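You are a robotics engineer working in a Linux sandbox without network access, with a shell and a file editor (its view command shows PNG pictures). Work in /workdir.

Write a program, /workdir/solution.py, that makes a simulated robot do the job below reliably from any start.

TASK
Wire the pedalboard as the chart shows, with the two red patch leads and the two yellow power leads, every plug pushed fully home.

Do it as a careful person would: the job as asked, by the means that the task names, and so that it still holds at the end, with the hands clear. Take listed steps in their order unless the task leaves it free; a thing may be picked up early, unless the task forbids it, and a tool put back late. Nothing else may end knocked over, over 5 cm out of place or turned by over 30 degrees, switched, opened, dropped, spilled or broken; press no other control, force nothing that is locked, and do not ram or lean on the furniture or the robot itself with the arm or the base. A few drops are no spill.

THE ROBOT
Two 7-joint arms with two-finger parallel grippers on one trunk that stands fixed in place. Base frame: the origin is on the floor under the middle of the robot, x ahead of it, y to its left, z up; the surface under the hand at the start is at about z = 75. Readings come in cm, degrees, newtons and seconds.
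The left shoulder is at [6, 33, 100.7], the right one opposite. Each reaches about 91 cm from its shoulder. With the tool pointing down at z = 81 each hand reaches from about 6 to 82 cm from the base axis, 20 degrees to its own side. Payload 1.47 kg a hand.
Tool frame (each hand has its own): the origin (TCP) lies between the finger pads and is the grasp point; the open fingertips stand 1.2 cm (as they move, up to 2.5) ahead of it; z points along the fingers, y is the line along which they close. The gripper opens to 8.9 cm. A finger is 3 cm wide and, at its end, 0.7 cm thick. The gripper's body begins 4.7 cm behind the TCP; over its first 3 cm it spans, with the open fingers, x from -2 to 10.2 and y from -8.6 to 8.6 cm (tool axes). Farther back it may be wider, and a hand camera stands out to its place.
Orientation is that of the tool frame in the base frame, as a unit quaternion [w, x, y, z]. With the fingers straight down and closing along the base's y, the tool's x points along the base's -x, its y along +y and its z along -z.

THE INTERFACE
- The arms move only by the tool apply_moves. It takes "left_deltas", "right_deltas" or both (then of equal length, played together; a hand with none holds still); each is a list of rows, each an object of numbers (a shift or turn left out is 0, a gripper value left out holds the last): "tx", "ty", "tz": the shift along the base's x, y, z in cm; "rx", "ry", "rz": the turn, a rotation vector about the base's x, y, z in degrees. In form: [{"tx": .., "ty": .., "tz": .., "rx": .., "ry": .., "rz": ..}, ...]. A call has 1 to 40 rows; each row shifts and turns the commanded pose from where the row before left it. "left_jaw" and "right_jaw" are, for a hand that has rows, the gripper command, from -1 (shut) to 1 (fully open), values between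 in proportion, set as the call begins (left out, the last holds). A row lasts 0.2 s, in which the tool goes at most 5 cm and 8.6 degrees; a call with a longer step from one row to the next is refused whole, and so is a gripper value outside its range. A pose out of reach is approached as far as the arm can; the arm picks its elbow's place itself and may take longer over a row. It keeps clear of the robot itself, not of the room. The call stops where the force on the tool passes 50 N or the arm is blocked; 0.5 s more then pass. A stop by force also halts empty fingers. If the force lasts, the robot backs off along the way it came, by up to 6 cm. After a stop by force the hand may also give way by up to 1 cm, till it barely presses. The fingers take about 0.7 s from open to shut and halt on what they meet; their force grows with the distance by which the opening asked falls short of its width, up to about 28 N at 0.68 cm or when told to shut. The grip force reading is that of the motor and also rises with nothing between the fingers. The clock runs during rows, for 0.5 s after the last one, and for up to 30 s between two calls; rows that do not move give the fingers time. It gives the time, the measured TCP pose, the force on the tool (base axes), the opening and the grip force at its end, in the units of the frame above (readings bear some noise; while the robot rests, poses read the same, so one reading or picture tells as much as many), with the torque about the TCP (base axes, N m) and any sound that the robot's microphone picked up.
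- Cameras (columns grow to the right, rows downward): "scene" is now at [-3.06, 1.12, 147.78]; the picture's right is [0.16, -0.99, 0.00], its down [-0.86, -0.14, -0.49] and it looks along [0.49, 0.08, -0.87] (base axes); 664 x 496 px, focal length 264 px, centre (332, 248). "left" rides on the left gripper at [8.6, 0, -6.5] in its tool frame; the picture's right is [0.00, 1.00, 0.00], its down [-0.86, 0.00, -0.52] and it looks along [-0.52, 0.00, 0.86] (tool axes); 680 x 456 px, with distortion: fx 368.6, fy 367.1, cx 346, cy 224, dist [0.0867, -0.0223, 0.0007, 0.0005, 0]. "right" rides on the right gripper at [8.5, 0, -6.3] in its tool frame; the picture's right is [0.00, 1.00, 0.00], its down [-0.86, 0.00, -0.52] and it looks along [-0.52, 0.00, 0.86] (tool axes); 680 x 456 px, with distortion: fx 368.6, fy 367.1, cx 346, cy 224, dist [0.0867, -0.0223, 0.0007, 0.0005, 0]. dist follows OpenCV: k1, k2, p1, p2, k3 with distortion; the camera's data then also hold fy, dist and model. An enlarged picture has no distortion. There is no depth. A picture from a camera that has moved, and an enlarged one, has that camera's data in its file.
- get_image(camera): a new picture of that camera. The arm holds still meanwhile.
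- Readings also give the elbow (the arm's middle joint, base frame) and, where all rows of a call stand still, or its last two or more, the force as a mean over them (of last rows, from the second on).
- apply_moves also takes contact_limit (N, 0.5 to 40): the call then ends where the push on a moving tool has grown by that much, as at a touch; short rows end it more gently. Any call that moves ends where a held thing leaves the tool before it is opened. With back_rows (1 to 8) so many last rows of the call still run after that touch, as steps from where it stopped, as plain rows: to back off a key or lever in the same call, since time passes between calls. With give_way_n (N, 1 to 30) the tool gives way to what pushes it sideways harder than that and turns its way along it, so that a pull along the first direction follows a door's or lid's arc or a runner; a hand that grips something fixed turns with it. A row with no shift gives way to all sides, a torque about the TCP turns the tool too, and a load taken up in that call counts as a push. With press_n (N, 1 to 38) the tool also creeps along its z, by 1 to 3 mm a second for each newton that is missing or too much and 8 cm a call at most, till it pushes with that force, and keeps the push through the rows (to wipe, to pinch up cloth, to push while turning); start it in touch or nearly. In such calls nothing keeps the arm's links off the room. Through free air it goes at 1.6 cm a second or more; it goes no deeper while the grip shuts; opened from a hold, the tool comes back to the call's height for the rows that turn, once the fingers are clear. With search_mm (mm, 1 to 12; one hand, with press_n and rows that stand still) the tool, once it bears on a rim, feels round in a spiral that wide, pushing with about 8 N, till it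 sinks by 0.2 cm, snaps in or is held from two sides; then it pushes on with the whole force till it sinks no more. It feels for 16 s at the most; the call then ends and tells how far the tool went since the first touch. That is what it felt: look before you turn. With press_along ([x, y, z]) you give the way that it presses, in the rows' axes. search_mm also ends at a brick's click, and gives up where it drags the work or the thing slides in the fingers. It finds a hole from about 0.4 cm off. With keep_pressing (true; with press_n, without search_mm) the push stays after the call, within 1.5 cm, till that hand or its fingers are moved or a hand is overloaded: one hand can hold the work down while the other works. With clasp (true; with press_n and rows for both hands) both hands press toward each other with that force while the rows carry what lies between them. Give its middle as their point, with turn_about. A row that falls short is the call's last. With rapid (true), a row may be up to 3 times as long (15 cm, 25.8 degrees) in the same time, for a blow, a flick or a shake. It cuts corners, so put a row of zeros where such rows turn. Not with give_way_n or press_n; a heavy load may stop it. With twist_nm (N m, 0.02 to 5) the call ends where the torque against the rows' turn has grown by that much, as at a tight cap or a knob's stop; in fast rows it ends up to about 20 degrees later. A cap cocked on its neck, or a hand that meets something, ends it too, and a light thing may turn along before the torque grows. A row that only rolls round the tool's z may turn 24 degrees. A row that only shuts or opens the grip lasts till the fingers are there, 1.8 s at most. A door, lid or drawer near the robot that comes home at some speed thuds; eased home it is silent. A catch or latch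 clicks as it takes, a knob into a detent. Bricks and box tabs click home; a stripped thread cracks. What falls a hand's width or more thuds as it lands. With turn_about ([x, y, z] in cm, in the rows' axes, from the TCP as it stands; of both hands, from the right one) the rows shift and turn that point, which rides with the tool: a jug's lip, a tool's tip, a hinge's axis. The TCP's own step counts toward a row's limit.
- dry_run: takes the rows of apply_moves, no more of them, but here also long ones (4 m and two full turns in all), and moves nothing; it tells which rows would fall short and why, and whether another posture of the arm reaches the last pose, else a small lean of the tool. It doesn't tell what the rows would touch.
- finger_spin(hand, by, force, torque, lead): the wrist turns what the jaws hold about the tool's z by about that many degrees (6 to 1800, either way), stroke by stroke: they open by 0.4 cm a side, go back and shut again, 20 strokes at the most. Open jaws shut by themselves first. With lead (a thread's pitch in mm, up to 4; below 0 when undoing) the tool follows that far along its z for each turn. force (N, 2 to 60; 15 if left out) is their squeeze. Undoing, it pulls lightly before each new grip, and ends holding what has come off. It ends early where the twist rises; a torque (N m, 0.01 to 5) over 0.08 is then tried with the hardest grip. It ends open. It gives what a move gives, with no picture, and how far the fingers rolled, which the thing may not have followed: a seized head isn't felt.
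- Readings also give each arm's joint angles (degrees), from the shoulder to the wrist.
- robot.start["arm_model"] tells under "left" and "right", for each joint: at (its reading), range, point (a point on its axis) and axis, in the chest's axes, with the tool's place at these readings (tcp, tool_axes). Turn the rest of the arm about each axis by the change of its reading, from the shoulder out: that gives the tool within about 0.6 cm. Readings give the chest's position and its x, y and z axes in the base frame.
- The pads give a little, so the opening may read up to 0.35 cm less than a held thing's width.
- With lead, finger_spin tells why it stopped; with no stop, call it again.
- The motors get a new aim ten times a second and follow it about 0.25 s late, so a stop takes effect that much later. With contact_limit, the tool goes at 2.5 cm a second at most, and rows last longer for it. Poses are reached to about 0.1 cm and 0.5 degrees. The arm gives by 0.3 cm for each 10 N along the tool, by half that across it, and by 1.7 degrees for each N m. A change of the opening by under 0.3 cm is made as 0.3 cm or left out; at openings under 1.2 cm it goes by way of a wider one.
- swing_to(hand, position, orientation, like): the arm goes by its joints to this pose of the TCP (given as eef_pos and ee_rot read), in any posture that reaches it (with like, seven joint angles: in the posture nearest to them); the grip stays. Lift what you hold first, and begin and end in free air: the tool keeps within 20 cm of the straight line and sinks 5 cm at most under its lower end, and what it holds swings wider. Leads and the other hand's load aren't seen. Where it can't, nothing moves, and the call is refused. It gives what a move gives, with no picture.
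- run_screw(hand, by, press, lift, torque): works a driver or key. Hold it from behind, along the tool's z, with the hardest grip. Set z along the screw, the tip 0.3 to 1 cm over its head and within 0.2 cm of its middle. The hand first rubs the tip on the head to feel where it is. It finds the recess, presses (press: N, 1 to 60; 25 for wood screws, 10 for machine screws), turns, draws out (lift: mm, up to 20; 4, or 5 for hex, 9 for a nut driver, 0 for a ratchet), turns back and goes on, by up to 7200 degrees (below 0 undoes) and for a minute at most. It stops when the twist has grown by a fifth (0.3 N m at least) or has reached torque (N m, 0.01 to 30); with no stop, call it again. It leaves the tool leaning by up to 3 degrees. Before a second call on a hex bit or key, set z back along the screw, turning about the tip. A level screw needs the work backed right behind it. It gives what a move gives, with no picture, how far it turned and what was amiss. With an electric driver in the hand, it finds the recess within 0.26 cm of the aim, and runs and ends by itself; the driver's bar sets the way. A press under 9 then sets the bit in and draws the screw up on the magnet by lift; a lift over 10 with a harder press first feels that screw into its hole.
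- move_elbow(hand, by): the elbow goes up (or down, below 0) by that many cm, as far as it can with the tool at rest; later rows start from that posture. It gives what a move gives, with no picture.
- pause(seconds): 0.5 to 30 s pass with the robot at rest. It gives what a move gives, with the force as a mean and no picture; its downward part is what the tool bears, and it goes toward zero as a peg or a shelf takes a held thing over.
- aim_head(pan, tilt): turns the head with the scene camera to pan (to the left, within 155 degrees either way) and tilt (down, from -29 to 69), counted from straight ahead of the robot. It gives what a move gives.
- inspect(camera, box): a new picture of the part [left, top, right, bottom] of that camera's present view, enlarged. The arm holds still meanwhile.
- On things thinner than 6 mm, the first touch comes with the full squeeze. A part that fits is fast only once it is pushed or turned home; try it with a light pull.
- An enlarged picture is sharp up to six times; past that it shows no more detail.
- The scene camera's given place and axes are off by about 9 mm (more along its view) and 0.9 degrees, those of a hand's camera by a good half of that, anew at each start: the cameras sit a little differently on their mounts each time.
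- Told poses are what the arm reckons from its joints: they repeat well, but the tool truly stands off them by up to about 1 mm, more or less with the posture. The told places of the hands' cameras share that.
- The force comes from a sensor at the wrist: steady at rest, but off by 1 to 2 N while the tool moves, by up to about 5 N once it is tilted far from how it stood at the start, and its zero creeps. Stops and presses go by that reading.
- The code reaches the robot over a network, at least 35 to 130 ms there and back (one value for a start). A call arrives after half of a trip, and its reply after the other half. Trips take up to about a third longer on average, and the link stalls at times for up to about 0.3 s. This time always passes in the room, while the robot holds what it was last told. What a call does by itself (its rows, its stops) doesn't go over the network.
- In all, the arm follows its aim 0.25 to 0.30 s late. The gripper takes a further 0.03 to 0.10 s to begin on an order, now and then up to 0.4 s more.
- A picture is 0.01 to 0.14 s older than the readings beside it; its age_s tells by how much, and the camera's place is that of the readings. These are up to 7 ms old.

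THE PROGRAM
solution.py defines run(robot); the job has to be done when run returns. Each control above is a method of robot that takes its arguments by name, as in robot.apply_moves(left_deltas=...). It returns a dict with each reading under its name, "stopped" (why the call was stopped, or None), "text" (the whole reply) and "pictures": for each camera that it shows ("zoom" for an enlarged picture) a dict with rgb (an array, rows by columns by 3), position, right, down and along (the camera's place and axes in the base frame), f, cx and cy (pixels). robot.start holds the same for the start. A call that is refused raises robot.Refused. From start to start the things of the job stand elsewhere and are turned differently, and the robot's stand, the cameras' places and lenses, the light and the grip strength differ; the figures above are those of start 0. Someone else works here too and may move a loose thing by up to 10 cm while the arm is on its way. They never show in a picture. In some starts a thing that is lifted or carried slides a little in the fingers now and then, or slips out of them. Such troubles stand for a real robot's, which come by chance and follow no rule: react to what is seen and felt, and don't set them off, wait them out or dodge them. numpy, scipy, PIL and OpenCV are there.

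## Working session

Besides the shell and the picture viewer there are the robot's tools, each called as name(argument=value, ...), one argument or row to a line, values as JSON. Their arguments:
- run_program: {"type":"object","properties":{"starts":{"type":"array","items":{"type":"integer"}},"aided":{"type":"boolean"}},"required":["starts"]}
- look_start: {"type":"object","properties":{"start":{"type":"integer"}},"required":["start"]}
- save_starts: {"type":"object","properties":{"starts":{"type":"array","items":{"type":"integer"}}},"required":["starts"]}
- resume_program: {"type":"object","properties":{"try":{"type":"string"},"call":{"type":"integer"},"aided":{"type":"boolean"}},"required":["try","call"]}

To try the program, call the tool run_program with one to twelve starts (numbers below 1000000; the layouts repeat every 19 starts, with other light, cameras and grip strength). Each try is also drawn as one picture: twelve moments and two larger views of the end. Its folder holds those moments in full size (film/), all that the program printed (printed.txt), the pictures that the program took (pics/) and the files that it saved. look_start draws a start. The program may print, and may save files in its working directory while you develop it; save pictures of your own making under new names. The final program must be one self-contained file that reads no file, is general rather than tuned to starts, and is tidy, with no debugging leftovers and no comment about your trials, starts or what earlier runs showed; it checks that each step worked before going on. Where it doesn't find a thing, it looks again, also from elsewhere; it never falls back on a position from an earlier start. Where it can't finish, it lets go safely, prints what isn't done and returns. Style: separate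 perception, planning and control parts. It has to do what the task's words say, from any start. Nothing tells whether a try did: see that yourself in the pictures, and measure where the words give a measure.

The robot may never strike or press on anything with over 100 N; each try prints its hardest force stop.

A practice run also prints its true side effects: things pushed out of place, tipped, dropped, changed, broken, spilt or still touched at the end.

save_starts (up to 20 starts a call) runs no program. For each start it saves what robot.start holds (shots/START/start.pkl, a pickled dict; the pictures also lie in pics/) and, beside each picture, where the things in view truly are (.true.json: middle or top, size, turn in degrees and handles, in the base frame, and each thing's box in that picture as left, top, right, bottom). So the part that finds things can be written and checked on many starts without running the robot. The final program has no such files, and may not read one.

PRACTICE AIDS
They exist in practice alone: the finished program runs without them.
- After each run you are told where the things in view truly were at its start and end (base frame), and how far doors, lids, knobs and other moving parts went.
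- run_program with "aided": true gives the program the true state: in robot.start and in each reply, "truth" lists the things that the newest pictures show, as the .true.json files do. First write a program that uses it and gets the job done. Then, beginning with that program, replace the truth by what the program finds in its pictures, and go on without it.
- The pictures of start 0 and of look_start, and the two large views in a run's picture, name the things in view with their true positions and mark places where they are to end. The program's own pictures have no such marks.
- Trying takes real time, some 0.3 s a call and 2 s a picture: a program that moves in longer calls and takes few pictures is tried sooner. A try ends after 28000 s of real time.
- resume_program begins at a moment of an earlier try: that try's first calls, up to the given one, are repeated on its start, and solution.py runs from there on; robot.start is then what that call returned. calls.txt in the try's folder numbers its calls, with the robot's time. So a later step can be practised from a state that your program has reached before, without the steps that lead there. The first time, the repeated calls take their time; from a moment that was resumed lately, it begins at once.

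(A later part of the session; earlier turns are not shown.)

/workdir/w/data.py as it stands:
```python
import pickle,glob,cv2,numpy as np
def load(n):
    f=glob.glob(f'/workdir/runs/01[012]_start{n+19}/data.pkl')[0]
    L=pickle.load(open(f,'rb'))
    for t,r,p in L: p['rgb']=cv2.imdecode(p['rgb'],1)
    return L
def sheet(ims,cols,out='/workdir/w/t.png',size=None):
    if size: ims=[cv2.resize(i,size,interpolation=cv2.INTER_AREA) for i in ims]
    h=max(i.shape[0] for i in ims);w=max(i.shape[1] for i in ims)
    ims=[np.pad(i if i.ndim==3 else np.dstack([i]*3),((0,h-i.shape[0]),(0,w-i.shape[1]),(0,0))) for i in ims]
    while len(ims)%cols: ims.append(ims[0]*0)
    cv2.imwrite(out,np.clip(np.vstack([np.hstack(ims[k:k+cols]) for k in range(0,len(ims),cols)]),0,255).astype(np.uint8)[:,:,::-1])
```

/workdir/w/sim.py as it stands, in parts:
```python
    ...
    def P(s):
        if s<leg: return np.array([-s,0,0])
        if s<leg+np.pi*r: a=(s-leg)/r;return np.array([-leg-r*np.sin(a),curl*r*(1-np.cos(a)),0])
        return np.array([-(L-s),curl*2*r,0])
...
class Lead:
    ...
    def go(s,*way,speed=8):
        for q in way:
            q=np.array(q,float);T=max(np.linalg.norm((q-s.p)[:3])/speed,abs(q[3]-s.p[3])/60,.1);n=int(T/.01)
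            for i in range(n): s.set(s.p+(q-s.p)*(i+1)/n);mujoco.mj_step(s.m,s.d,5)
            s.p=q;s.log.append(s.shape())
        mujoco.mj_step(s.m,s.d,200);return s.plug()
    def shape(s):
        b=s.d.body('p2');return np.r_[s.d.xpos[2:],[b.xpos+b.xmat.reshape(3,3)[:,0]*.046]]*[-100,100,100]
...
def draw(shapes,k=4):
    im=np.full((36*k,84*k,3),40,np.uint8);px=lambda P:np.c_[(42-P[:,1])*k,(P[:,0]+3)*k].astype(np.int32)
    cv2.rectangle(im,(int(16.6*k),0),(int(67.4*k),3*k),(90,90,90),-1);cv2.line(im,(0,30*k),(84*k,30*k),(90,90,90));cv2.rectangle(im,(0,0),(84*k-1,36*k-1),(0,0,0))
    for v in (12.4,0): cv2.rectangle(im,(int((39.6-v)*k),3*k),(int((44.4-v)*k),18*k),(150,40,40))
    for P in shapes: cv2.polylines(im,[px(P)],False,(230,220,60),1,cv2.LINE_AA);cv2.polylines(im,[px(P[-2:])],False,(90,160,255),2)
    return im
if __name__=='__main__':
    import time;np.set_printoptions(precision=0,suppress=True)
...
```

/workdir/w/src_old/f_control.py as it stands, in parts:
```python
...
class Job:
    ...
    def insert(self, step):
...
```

```bash
cd /workdir && cat > w/s1.py <<'E'
import sys; sys.path.insert(0,'/workdir/w')
from sim import *
from data import sheet
from multiprocessing import Pool
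def start(seed,curl,which):
    r=np.random.default_rng(seed);k=dict(EI=r.choice([1e-4,1.5e-4,2e-4,3e-4]),mu=r.uniform(.35,.9),curl=curl)
    if which=='R': p=(r.uniform(20,23) if curl<0 else r.uniform(15,17),r.uniform(-15,4),90+r.uniform(-20,20))
    else: p=(r.uniform(20,23) if curl>0 else r.uniform(17,19),r.uniform(0,20),-90+r.uniform(-20,20))
    if p[0]<20: p=(p[0],p[1]+(0 if which=='L' else -6),p[2])
    return Lead(*p,**k),p
def taut(p,vs,S,H,yaw,back=7,pw=1):
    A=np.array([5.8,vs]);a=np.radians(yaw);T=np.array(S)+back*np.array([-np.cos(a),np.sin(a)])
    way=[(p[0],p[1],24,p[2]),(*T,H,yaw)]
    for th in (30,55,75):
        t=np.radians(th);way.append((*(T+(A-T)*np.sin(t)),11+(H-11)*np.cos(t),yaw*min(1,(90-th)/35)))
    return way+[(*A,10.5,0),(*A,7.5,0),(1.8,vs,7.5,0)]
def one(a):
    seed,(which,curl,vs,S,H,yaw)=a;l,p=start(seed,curl,which);l.go(*taut(p,vs,S,H,yaw));return l.shape()
def trial(cases,f,n=10,cols=4):
    ims=[]
    with Pool(2) as P:
        for c in cases:
            im=draw(P.map(f,[(s,c) for s in range(n)]));cv2.putText(im,str(c),(3,138),0,.4,(255,255,255));ims.append(im)
    sheet(ims,cols)
if __name__=='__main__':
    trial([(w,c,vs,S,H,y*np.sign(vs-S[1])) for w,c,vs,S in (('R',-1,6.2,(16,-30)),('L',1,-18.6,(20,16)),('L',1,-22.4,(20,12)),('R',-1,-6.2,(16,-36))) for H in (38,43) for y in (0,70)],one)
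E
time python3 w/s1.py
```

```text
real	1m25.397s
user	2m22.220s
sys	0m0.095s
```

View /workdir/w/t.png

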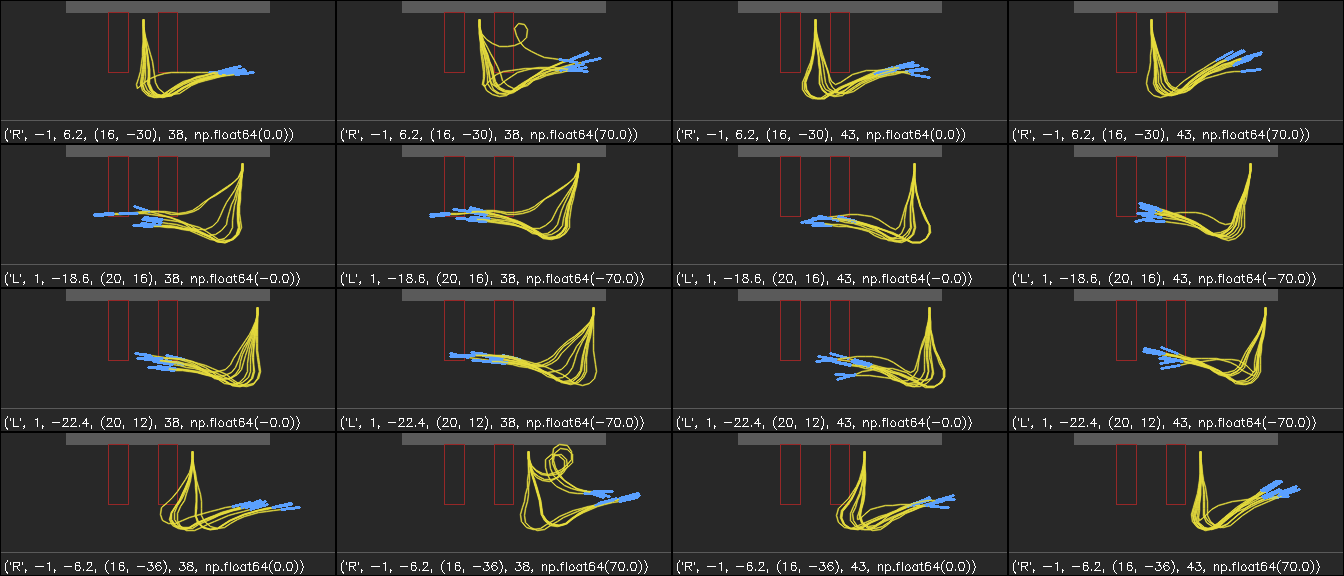

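```bash
cd /workdir && wc -l src/*.py && cat build.sh && cat src/a_geometry.py
```

```text
  231 src/a_geometry.py
  142 src/b_board.py
   60 src/c_chart.py
  336 src/d_leads.py
  395 src/e_plan.py
  435 src/f_control.py
 1599 total
#!/bin/bash
cd /workdir; cat src/[a-f]_*.py > solution.py
[ "$1" = final ] || cat w/debug.py >> solution.py
python3 -m py_compile solution.py && wc -l solution.py
"""Wire a pedalboard as its chart shows, with two red patch leads and two yellow power leads.

The file has four parts: geometry, perception (pictures to facts), planning (facts to the next
step) and control (steps to motions). Lengths are in cm, angles in degrees, forces in newtons.
"""
import itertools
from contextlib import suppress
from dataclasses import dataclass, replace
from functools import cached_property

import cv2
import numpy as np
from scipy import ndimage, optimize
from scipy.spatial.transform import Rotation

# ======================================================================================
# Geometry: the parts of the job, frames and cameras
# ======================================================================================

UP = np.array([0.0, 0.0, 1.0])
HANDS = ("left", "right")
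SIDE = {"left": 1, "right": -1}
OTHER = {"left": "right", "right": "left"}
TABLE_Z = 75.0


@dataclass(frozen=True)
class Kind:
    """A kind of lead: the sizes of its plugs, its cable and the socket that takes it."""
    colour: str
    shaft: float
    shaft_radius: float
    barrel: float
    radius: float
    boot: float
    boot_radius: float
    boot_end: float
    cable: float
    cable_radius: float
    rings: tuple


JACK = Kind("red", 3.0, 0.3175, 3.0, 0.7, 1.2, 0.56, 0.29, 23.7, 0.22, (0.36, 0.78))
POWER = Kind("yellow", 1.0, 0.275, 2.4, 0.5, 1.2, 0.4, 0.23, 37.6, 0.17, (0.33, 0.44, 0.62))
KINDS = (JACK, POWER)

# Sockets from left to right: place along the board's front (left is positive) and kind.
SOCKETS = {
    "fuzz IN": (22.4, JACK), "fuzz OUT": (14.8, JACK),
    "chorus IN": (10.0, JACK), "chorus DC": (6.2, POWER), "chorus OUT": (2.4, JACK),
    "delay IN": (-2.4, JACK), "delay DC": (-6.2, POWER), "delay OUT": (-10.0, JACK),
    "supply 18V": (-14.8, POWER), "supply 12V": (-18.6, POWER), "supply 9V": (-22.4, POWER),
}
SOCKET_HEIGHT = 5.4
PEDAL_PITCH = 12.4
PEDAL_HEIGHT = 8.0
KNOB_HEIGHT = 9.4
BOARD_HALF_LENGTH = 25.4
BOARD_DEPTH = 12.2

# A hand's camera in the tool's frame: its place, and its picture's right, down and along.
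CAMERA = np.array([8.6, 0.0, -6.5])
CAMERA_AXES = np.array([[0.0, 1.0, 0.0], [-0.855, 0.0, -0.519], [-0.519, 0.0, 0.855]])
FINGER_REACH = 2.52       # from the TCP to the tips of nearly shut fingers
FINGER_HALF_WIDTH = 1.5
FINGER_THICKNESS = 0.7
GRIP_SETBACK = 1.8        # from the front of a plug's barrel to the middle of the pads


def unit(vector):
    return vector / np.maximum(np.linalg.norm(vector, axis=-1, keepdims=True), 1e-9)


def heading(yaw, pitch=0.0):
    """Unit vector with that compass angle and that rise."""
    yaw, pitch = np.radians(np.broadcast_arrays(yaw, pitch))
    return np.stack([np.cos(yaw) * np.cos(pitch), np.sin(yaw) * np.cos(pitch), np.sin(pitch)], -1)


def yaw_of(vector):
    return np.degrees(np.arctan2(vector[..., 1], vector[..., 0]))


def wrap(angle):
    return (angle + 180.0) % 360.0 - 180.0


def gap(a, b):
    """Level distance between points."""
    return np.linalg.norm(a[..., :2] - b[..., :2], axis=-1)


@dataclass(frozen=True)
class Board:
    """The board's frame: u runs out of its front, v to the left, h up from the table."""
    x: float
    y: float
    table: float
    yaw: float

    @property
    def inward(self):
        return heading(self.yaw)

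    def at(self, u, v, h=0.0):
        u, v, h = (np.asarray(c, float)[..., None] for c in (u, v, h))
        origin = np.array([self.x, self.y, self.table])
        return origin - u * self.inward + v * heading(self.yaw + 90) + h * UP

    def local(self, points):
        axes = np.array([-self.inward, heading(self.yaw + 90), UP])
        return (points - np.array([self.x, self.y, self.table])) @ axes.T

    def socket(self, name):
        return self.at(0.0, SOCKETS[name][0], SOCKET_HEIGHT)

    def moved_from(self, other):
        return max(gap(self.at(0, v), other.at(0, v)) for v in (-22.0, 22.0))


@dataclass(frozen=True, eq=False)
class Plug:
    """A plug: `neck` is on its axis where boot and barrel meet; `axis` points to the tip."""
    kind: Kind
    neck: np.ndarray
    axis: np.ndarray
    socket: str = None

    def at(self, along):
        return self.neck + np.asarray(along, float)[..., None] * self.axis

    @property
    def tip(self):
        return self.at(self.kind.barrel + self.kind.shaft)

    @property
    def tail(self):
        return self.at(-self.kind.boot)


@dataclass(eq=False)
class Lead:
    """A lead: its plugs as far as seen, and its cable from the first of them on."""
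    kind: Kind
    plugs: list
    cable: np.ndarray

    @property
    def sockets(self):
        return [plug.socket for plug in self.plugs if plug.socket]

    def cable_from(self, plug):
        return self.cable if plug is self.plugs[0] else self.cable[::-1]


@dataclass(frozen=True, eq=False)
class Pose:
    """A tool pose, fingers down: the hand's camera stands out along `yaw`, raised by `tilt`.

    The yaw counts whole turns, as the wrist does.
    """
    position: np.ndarray
    yaw: float
    tilt: float = 0.0
    lean: float = 0.0

    @property
    def axes(self):
        turn = Rotation.from_euler("ZXY", [self.yaw, self.lean, -self.tilt], degrees=True)
        return turn.as_matrix() @ np.diag([1.0, -1.0, -1.0])

    def shifted(self, shift):
        return replace(self, position=self.position + shift)

    def at_height(self, z):
        return self.shifted(UP * (z - self.position[2]))

    def place(self, plug):
        """A plug given in the tool's frame, in the base frame."""
        return Plug(plug.kind, self.position + self.axes @ plug.neck, self.axes @ plug.axis)


class View:
    """A picture with its camera; `mount` is the camera's shift and turn from its told pose."""

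    def __init__(self, picture, mount=np.zeros(6)):
        self.picture = picture
        self.rgb = picture["rgb"]
        axes = np.array([picture["right"], picture["down"], picture["along"]], float).T
        self.position = np.array(picture["position"], float) + axes @ mount[:3]
        self.axes = axes @ Rotation.from_rotvec(mount[3:], degrees=True).as_matrix()
        self.focal = np.array([picture["f"], picture.get("fy", picture["f"])], float)
        self.centre = np.array([picture["cx"], picture["cy"]], float)
        self.distortion = picture.get("dist", (0.0,) * 5)
        self.size = np.array(self.rgb.shape[1::-1])

    def project(self, points):
        local = (points - self.position) @ self.axes
        depth = np.maximum(local[..., 2], 1e-3)
        x, y = np.clip(local[..., 0] / depth, -1.8, 1.8), np.clip(local[..., 1] / depth, -1.8, 1.8)
        k1, k2, p1, p2, k3 = self.distortion
        r = x * x + y * y
        gain = 1 + r * (k1 + r * (k2 + r * k3))
        bent = [x * gain + 2 * p1 * x * y + p2 * (r + 2 * x * x),
                y * gain + 2 * p2 * x * y + p1 * (r + 2 * y * y)]
        return np.stack(bent, -1) * self.focal + self.centre

    def margin(self, points):
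        """How far inside the picture the points fall, in pixels."""
        pixels = self.project(points)
        return np.minimum(pixels, self.size - 1 - pixels).min(-1)

    def sample(self, points):
        """The colours seen at a two-dimensional grid of points."""
        pixels = self.project(points).astype(np.float32)
        colours = cv2.remap(self.rgb.astype(np.float32), pixels[..., 0], pixels[..., 1],
                            cv2.INTER_CUBIC, borderMode=cv2.BORDER_REPLICATE)
        return np.clip(colours, 0, 255)

    def box(self, points):
        """The part of the picture that holds the points."""
        pixels = self.project(np.reshape(points, (-1, 3)))
        low = np.clip(pixels.min(0), 0, self.size - 20)
        return [int(c) for c in np.r_[low, np.clip(pixels.max(0), low + 20, self.size)]]

    def onto(self, points, z):
        """Where the lines of sight through the points meet the level plane at z."""
        rays = points - self.position
        return self.position + rays * ((z - self.position[2]) / rays[..., 2:])
```

```bash
cd /workdir && cat src/e_plan.py
```

```text
# ======================================================================================
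# Planning: which plug next, with which hand, and by which way
# ======================================================================================

SHOULDERS = {hand: np.array([6.0, 33.0 * SIDE[hand], 100.7]) for hand in HANDS}
EASY_YAW = {hand: -40.0 * SIDE[hand] for hand in HANDS}      # the middle of a wrist's range
PARKED = {hand: Pose(np.array([30.0, 48.0 * SIDE[hand], 108.0]), -70.0 * SIDE[hand])
          for hand in HANDS}
HOVER_HEIGHT = 13.5       # of the TCP: the fingertips pass over the knobs
LOW_TIPS = 0.1            # height of the fingertips in a grasp on the table
HIGH_TIPS = 0.45          # the same where they have to shut above a cable
STAND_OFF = 3.0           # between a plug's tip and its socket before it goes in
LAYING_HEIGHT = {JACK: 32.5, POWER: 38.0}    # of the TCP, with the lead hanging from it
HANG_BACK = 9.0           # how far behind the TCP the lead's other plug then hangs

# Points on the hand, with the fingers nearly shut: toward the camera, across, above the tips.
HAND_POINTS = np.array(
    [(x, side * y, h)
     for h, depth, y in ((0, 1.5, 2.1), (3, 1.6, 3.3), (5, 2.0, 4.3), (7.2, 2.0, 4.7))
     for x in (-depth, 0, depth) for side in (-1, -0.5, 0, 0.5, 1)]
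    + [(x, y, 7.4) for x in (4, 6, 8, 10.3) for y in (-2.6, 0, 2.6)])


@dataclass
class Grasp:
    """A hand's pose on a plug or a cable, and how wide its fingers come down."""
    hand: str
    pose: Pose
    opening: float
    cost: float


@dataclass
class Step:
    """Take a lead by a plug (without one, by its cable) and carry it along `way`.

    The way ends before `socket`, or on the table where no socket is named; without a way the plug
    is only pushed on in its socket. `spot` is where the lead's other plug is let down meanwhile.
    """
    lead: Lead
    plug: Plug
    grasp: Grasp
    way: list
    cost: float
    socket: str = None
    spot: np.ndarray = None


def hover_pose(board, pose):
    return pose.at_height(board.table + HOVER_HEIGHT)


def grasp_pose(point, yaw, tips):
    """The pose with the fingers round a point and their tips at the level `tips`."""
    return Pose(np.r_[point[:2], tips + FINGER_REACH], yaw)


def grip_point(plug):
    return plug.at(plug.kind.barrel - GRIP_SETBACK)


def strain(hand, pose):
    """How awkward a pose is for an arm: 0 at ease, 1 at about its limit."""
    distance = gap(pose.position, SHOULDERS[hand])
    furthest = np.interp(pose.position[2], (85, 105, 120), (71, 64, 52))
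    twist = abs(pose.yaw - EASY_YAW[hand])
    return max(0.0, (distance - furthest + 14) / 14, (32 - distance) / 10, (twist - 110) / 55)


def wrist_yaws(hand, yaw):
    """The yaws within a wrist's range that lay the fingers along a line at that angle."""
    return [turn for turn in wrap(yaw) + 180.0 * np.arange(-2, 3)
            if abs(turn - EASY_YAW[hand]) < 175]


def board_clearance(survey, pose):
    """Least distance between a hand that stands on the table and the board with its plugs."""
    points = (pose.position - UP * FINGER_REACH + HAND_POINTS[:, :1] * heading(pose.yaw)
              + HAND_POINTS[:, 1:2] * heading(pose.yaw + 90) + HAND_POINTS[:, 2:] * UP)
    u, v, h = survey.board.local(points).T
    least = np.maximum(u - 0.3, abs(v) - BOARD_HALF_LENGTH).min()
    for name in survey.proud:
        place, kind = SOCKETS[name]
        outside = [u - kind.barrel - kind.boot, abs(v - place) - kind.radius,
                   h - SOCKET_HEIGHT - kind.radius]
        least = min(least, np.max(outside, axis=0).min())
    return least


def lead_chain(lead):
    """Points along a whole lead, from tip to tip, with their radii."""
    kind = lead.kind
    along = np.arange(-kind.boot, kind.barrel + kind.shaft, 0.4)
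    radii = np.where((along < 0) | (along > kind.barrel), kind.shaft_radius, kind.radius)
    ends = [np.c_[plug.at(along), radii] for plug in lead.plugs]
    cable = np.c_[lead.cable, np.full(len(lead.cable), 0.2)]
    return np.concatenate([end[::-1] for end in ends[:1]] + [cable] + ends[1:])


def clutter(survey, without=None, near=None, spare=0.0):
    """Points on all leads, with their radii; left out are a lead, or its part round a point.

    The height of a cable in the air isn't seen, so it counts twice along the line of sight.
    """
    parts, table = [np.zeros((0, 4))], survey.board.table
    for lead in survey.leads:
        chain = lead_chain(lead)
        if lead is without:
            if near is None:
                continue
            run = np.r_[0, np.cumsum(gap(chain[1:], chain[:-1]))]
            nearest = np.linalg.norm(chain[:, :3] - near, axis=1).argmin()
            chain = chain[abs(run - run[nearest]) > spare]
        aloft = chain[(chain[:, 2] > table + 0.4) & (chain[:, 3] < 0.25)]
        higher = np.minimum(aloft[:, 2:3] + 3, table + SOCKET_HEIGHT)
        parts += [chain, np.c_[survey.view.onto(aloft[:, :3], higher), aloft[:, 3]]]
    return np.concatenate(parts)


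def finger_room(things, point, yaw, opening, tips):
    """Least distance between things and the patch that the fingers come down on and sweep."""
    things = things[things[:, 2] + things[:, 3] > tips]
    offsets = things[:, :3] - point
    along = abs(offsets @ heading(yaw)) - FINGER_HALF_WIDTH
    across = abs(offsets @ heading(yaw + 90)) - opening / 2 - FINGER_THICKNESS
    outside = np.hypot(np.maximum(along, 0), np.maximum(across, 0))
    return np.min(outside + np.minimum(np.maximum(along, across), 0) - things[:, 3], initial=5.0)


def table_grasps(survey, things, point, yaw, radius):
    """The ways to put the fingers round something that lies on the table along `yaw`."""
    fits = []
    for height, play in itertools.product((LOW_TIPS, HIGH_TIPS), (1.4, 0.8)):
        tips, opening = survey.board.table + height, 2 * radius + play
        room = finger_room(things, point, yaw, opening, tips)
        if room > 0.05 and height < radius - 0.07:
            cost = 3 * ramp(room, 1.0, 0.0) + 2 * (height > LOW_TIPS) + (play < 1)
            fits.append((cost, tips, opening))
    if not fits:
        return []
    cost, tips, opening = min(fits)
    grasps = []
    for hand in HANDS:
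        for turn in wrist_yaws(hand, yaw):
            pose = grasp_pose(point, turn, tips)
            margin = board_clearance(survey, pose)
            if margin > 0.4 and strain(hand, pose) < 1.3:
                effort = 2 * ramp(margin, 1.5, 0.4) + 3 * strain(hand, pose) ** 2
                grasps.append(Grasp(hand, pose, opening, cost + effort))
    return grasps


def plug_grasps(survey, lead, plug):
    """The ways to take a plug by its barrel, on the table or in its socket."""
    kind, point, yaw = plug.kind, grip_point(plug), yaw_of(plug.axis)
    things = clutter(survey, lead, point, kind.shaft + GRIP_SETBACK + 0.5)
    if not plug.socket:
        return table_grasps(survey, things, point, yaw, kind.radius)
    tips, opening = point[2] - kind.radius - 0.2, 2 * kind.radius + 1.0
    cost = 6 * ramp(finger_room(things, point, yaw, opening, tips), 0.3, -0.5)
    poses = [(hand, grasp_pose(point, turn, tips))
             for hand in HANDS for turn in wrist_yaws(hand, yaw)]
    return [Grasp(hand, pose, opening, cost + 3 * strain(hand, pose) ** 2)
            for hand, pose in poses if strain(hand, pose) < 1.3]


def plug_in_hand(plug, pose):
    """A plug in the frame of the tool that has shut on it, centred between the pads."""
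    neck, axis = (plug.neck - pose.position) @ pose.axes, plug.axis @ pose.axes
    return Plug(plug.kind, neck * [1, 0, 1], unit(axis * [1, 0, 1]))


def aimed_pose(board, socket, held, yaw, distance):
    """The tool pose that points a held plug straight at a socket, its tip that far from it."""
    facing = np.sign(held.axis[0])
    pose = Pose(np.zeros(3), yaw + wrap(board.yaw + 90 * (1 - facing) - yaw),
                facing * np.degrees(np.arcsin(held.axis[2])))
    return pose.shifted(board.socket(socket) - distance * board.inward - pose.place(held).tip)


def winding(lead, plug):
    """How far a lead turns in all, from its other end to this plug's tip (left is positive)."""
    path = np.r_[lead.cable_from(plug)[::-1], [plug.tip]]
    return wrap(np.diff(yaw_of(np.diff(path, axis=0)))).sum()


def span(link):
    return abs(SOCKETS[link[0]][0] - SOCKETS[link[1]][0])


def open_ground(survey, things):
    """Places before the board, and the cost of having a plug at each: 0 in the clear."""
    u, v = (grid.ravel() for grid in np.mgrid[10:25.0, -26:26.0])
    places = survey.board.at(u, v)
    room = np.min(gap(places[:, None], things), axis=1, initial=9.0)
    brink = survey.table.look_up(survey.table.inland, places)
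    return places, (8 * ramp(room, 5.0, 1.5) + ramp(room, 9.0, 5.0) + 8 * ramp(brink, 5.0, 2.0)
                    + ramp(u, 13, 9))


def landings(survey, lead, socket, curl):
    """Spots, with their costs, to let a lead's free plug down on while the other goes to `socket`.

    `curl` is the side to which the springy cable bends away from the socket. A short lead swings
    its free plug back to a place of its own; a long one leaves it where it was let down.
    """
    board, things, place = survey.board, clutter(survey, lead), SOCKETS[socket][0]
    if lead.kind is JACK:
        low, high = (finger_room(things, board.at(11.8, place + 13.6 * curl), board.yaw + 70 * curl,
                                 2.4, board.table + tips) for tips in (LOW_TIPS, HIGH_TIPS))
        cost = 2 * ramp(low, 1.0, -0.5) + 10 * ramp(high, 1.5, -0.5)
        return [(board.at(12.0, place + 19 * curl), cost)]
    places, costs = open_ground(survey, things)
    u, v, _ = board.local(places).T
    distance = gap(places, plug_in_socket(board, socket).tail)
    costs = costs + 20 * ramp(curl * (v - place), 15, 5) + 20 * ramp(distance, 29, 36)
    costs += 0.1 * abs(distance - 24)
    best = [np.where(band, costs, np.inf).argmin() for band in (u < 16, u >= 16)]
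    return [(places[index], costs[index]) for index in best]


def insertions(survey, lead, plug, socket, mate):
    """The ways to put that plug into `socket`, where the lead's other end belongs in `mate`."""
    board, kind, turning = survey.board, lead.kind, winding(lead, plug)
    finishing = bool(lead.sockets) and not plug.socket
    layings = []
    for curl in () if finishing else (1, -1):
        crossed = curl * (SOCKETS[mate][0] - SOCKETS[socket][0]) < 0
        extra = crossed * span((socket, mate)) / 5 + 12 * ramp(curl * turning, 0, -120)
        layings += [(spot, cost + extra) for spot, cost in landings(survey, lead, socket, curl)]
    for grasp in plug_grasps(survey, lead, plug):
        hand, held = grasp.hand, plug_in_hand(plug, grasp.pose)
        aimed = aimed_pose(board, socket, held, EASY_YAW[hand], STAND_OFF)
        effort = strain(hand, aimed.shifted(board.inward * (STAND_OFF + kind.shaft)))
        if effort > 1.3:
            continue
        cost = (grasp.cost + 3 * effort ** 2 + 3 * (held.axis[0] < 0)
                + gap(plug.neck, aimed.position) / 15)
        if finishing:
            way = [hover_pose(board, grasp.pose), hover_pose(board, aimed), aimed]
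            twisted = abs(turning + aimed.yaw - grasp.pose.yaw) > 360
            yield Step(lead, plug, grasp, way, cost + 3 * twisted, socket)
        start = grasp.pose.shifted(-board.inward * (STAND_OFF + kind.shaft) * bool(plug.socket))
        for spot, extra in layings:
            top = replace(aimed, position=spot + HANG_BACK * board.inward + LAYING_HEIGHT[kind] * UP)
            way = [start.at_height(board.table + 24), top, top.shifted(-4 * UP),
                   aimed.shifted(3 * UP), aimed]
            yield Step(lead, plug, grasp, way, cost + extra + 3 * strain(hand, top) ** 2,
                       socket, spot)


def shifts(survey, lead, reserved):
    """The ways to draw a loose lead to where a plug of it lies clear, also of `reserved` points."""
    board, others = survey.board, clutter(survey, lead)[:, :3]

    def best_moves(places, costs, origin):
        moves = (places - origin) * [1, 1, 0]
        length = np.linalg.norm(moves, axis=1)
        return moves, costs + 0.25 * length + 20 * ramp(length, 4, 2)

    def steps(plug, grasps, moves, costs, rise, drop):
        for grasp in grasps:
            end = grasp.pose.shifted(moves[costs.argmin()])
            if board_clearance(survey, end) > 1:
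                way = [grasp.pose.shifted(rise * UP), end.shifted(rise * UP), end.shifted(drop * UP)]
                yield Step(lead, plug, grasp, way,
                           costs.min() + grasp.cost + 3 * strain(grasp.hand, end) ** 2)

    for plug in lead.plugs:
        behind = clutter(survey, lead, grip_point(plug), lead.kind.cable / 2)[:, :3]
        moves, costs = best_moves(*open_ground(survey, np.r_[behind, reserved]), grip_point(plug))
        costs += 0.15 * np.maximum(-moves @ plug.axis, 0)
        yield from steps(plug, plug_grasps(survey, lead, plug), moves, costs, 7.0, 0.15)
    ground = open_ground(survey, np.r_[others, reserved])
    for index in range(4, len(lead.cable) - 4, 2):
        point, yaw = lead.cable[index], yaw_of(lead.cable[index - 2] - lead.cable[index + 2])
        if survey.table.look_up(survey.table.inland, point[None])[0] < 0.5:
            continue
        grasps = table_grasps(survey, clutter(survey, lead, point, 2.4), point, yaw, 0.25)
        for origin in [grip_point(plug) for plug in lead.plugs] or [point] if grasps else []:
            moves, costs = best_moves(*ground, origin)
            u, v, _ = board.local(point + moves).T
            track = point + moves[:, None] * np.linspace(0.3, 1, 4)[:, None]
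            room = np.min(gap(track[:, :, None], others[::3]), axis=(1, 2), initial=9.0)
            costs += (2 + 10 * ramp(unit(moves) @ unit(point - origin), 0.9, 0.4)
                      + 4 * ramp(room, 3.0, 1.0) + 20 * ramp(u, 8, 5) + 20 * ramp(abs(v), 31, 35)
                      + 8 * ramp(survey.table.look_up(survey.table.inland, point + moves), 2, 0))
            yield from steps(None, grasps, moves, costs, 1.5, 0.6)


def open_links(survey, links):
    """The links that no lead makes yet."""
    return [link for link in links if not any(set(lead.sockets) == set(link) for lead in survey.leads)]


def wait_cost(link, todo):
    """Short links come first, so that the long leads come to lie on top."""
    return 12.0 * sum(span(other) < span(link) - 1 for other in todo)


def haul_cost(survey, lead, link, todo):
    """What it costs in carrying to give that link to this lead rather than to the other one."""
    def haul(lead, link):
        return gap(lead.cable.mean(0), sum(map(survey.board.socket, link)) / 2) ** 2 / 100

    costs = [haul(lead, link) + haul(other, second) - haul(lead, second) - haul(other, link)
             for other in survey.leads if other is not lead and other.kind is lead.kind
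             for second in todo if second != link and SOCKETS[second[0]][1] is lead.kind]
    return np.clip(max(costs, default=0.0), 0, 8)


def plugging_steps(survey, todo):
    """Steps that finish a lead, begin one, or lay a begun one out anew, each with an extra cost."""
    begun = any(len(lead.sockets) == 1 for lead in survey.leads)
    for lead, link in itertools.product(survey.leads, todo):
        if (SOCKETS[link[0]][1] is not lead.kind or len(lead.sockets) == 2
                or any(name in survey.proud and name not in lead.sockets for name in link)):
            continue
        choice = wait_cost(link, todo) + haul_cost(survey, lead, link, todo)
        for plug, (socket, mate) in itertools.product(lead.plugs, (link, link[::-1])):
            if lead.sockets and not plug.socket and mate not in lead.sockets:
                continue
            extra = choice + 9 if plug.socket else 0 if lead.sockets else choice + 25 * begun
            yield from ((step, extra) for step in insertions(survey, lead, plug, socket, mate))


def clearing_steps(survey, todo):
    """Steps that shift a loose lead which can't be taken, will be buried, or may be in the way."""
    board = survey.board
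    begun = any(len(lead.sockets) == 1 for lead in survey.leads)
    middles = [(SOCKETS[a][0] + SOCKETS[b][0]) / 2 for a, b in todo if SOCKETS[a][1] is JACK]
    loops = np.reshape([board.at(u, middle + v) for middle in middles
                        for u in range(4, 16) for v in range(-4, 5)], (-1, 3))
    for lead in survey.leads:
        waits = [wait_cost(link, todo) for link in todo if SOCKETS[link[0]][1] is lead.kind]
        if lead.sockets or not waits:
            continue
        waiting = lead.kind is POWER and len(loops) > 0
        if waiting and all(gap(loops, grip_point(plug)).min() < 2.5 for plug in lead.plugs):
            extra = -6 + 18 * begun
        elif not any(plug_grasps(survey, lead, plug) for plug in lead.plugs):
            extra = 4 + min(waits) + 12 * begun
        elif any(board.local(plug.neck)[0] < 17 for plug in lead.plugs):
            extra = 16
        else:
            continue
        reserved = np.r_[loops, board.at(13.0, np.arange(-18, 28.0))] if waiting else loops[:0]
        yield from ((step, extra) for step in shifts(survey, lead, reserved))


def repeat_cost(step, old):
    """What a step costs on top for being like one that has been taken and has led back here."""
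    same_place = gap(step.grasp.pose.position, old.grasp.pose.position) < 1.5
    same_grasp = step.grasp.hand == old.grasp.hand and abs(step.grasp.pose.yaw - old.grasp.pose.yaw) < 30
    same_laying = (step.spot is not None and old.spot is not None and step.socket == old.socket
                   and gap(step.spot, old.spot) < 4 and bool(step.plug.socket))
    return 2 * same_place * (1 + same_grasp) + 4 * same_laying + 2 * (not step.socket and not old.socket)


def next_steps(survey, links, unseated, taken):
    """All steps that may help now, best first; `unseated` are sockets whose plugs aren't home."""
    todo = open_links(survey, links)
    options = [(Step(lead, plug, grasp, [], grasp.cost, plug.socket), -20)
               for lead in survey.leads for plug in lead.plugs if plug.socket in unseated
               for grasp in plug_grasps(survey, lead, plug)]
    options += [*plugging_steps(survey, todo), *clearing_steps(survey, todo)]
    steps = [replace(step, cost=step.cost + extra + sum(repeat_cost(step, old) for old in taken))
             for step, extra in options]
    return sorted(steps, key=lambda step: step.cost)


def viewing_pose(target, yaw, tilt, distance):
    """The tool pose from which the hand's camera looks at a point from that distance."""
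    axes = Pose(target, yaw, tilt).axes
    return Pose(target - axes @ (distance * CAMERA_AXES[2] + CAMERA), yaw, tilt)


def watching_pose(board, hand, socket):
    """The pose from which the free hand sees a socket and the plug before it from the side."""
    side = SIDE[hand]
    pose = Pose(board.at(18.0, SOCKETS[socket][0] + 28.5 * side, SOCKET_HEIGHT + 19.0),
                board.yaw + 90 * side, -20.0)
    return pose.shifted(-pose.axes @ CAMERA)


def calibration_pose(board, hand, number):
    """One of six poses from which a hand's camera sees the sockets from different sides."""
    along, turn, tilt, distance = ((0, 0, -25, 30), (0, 0, -22, 19), (3, 45, -15, 20),
                                   (3, -15, -15, 20), (-5, 0, -2, 24), (0, 25, -30, 24))[number]
    side = SIDE[hand]
    middle = np.clip(10 * side - board.y / 2, -16, 16)
    return viewing_pose(board.at(0, middle + along * side, SOCKET_HEIGHT),
                        board.yaw + (turn - 180) * side, tilt, distance)
```

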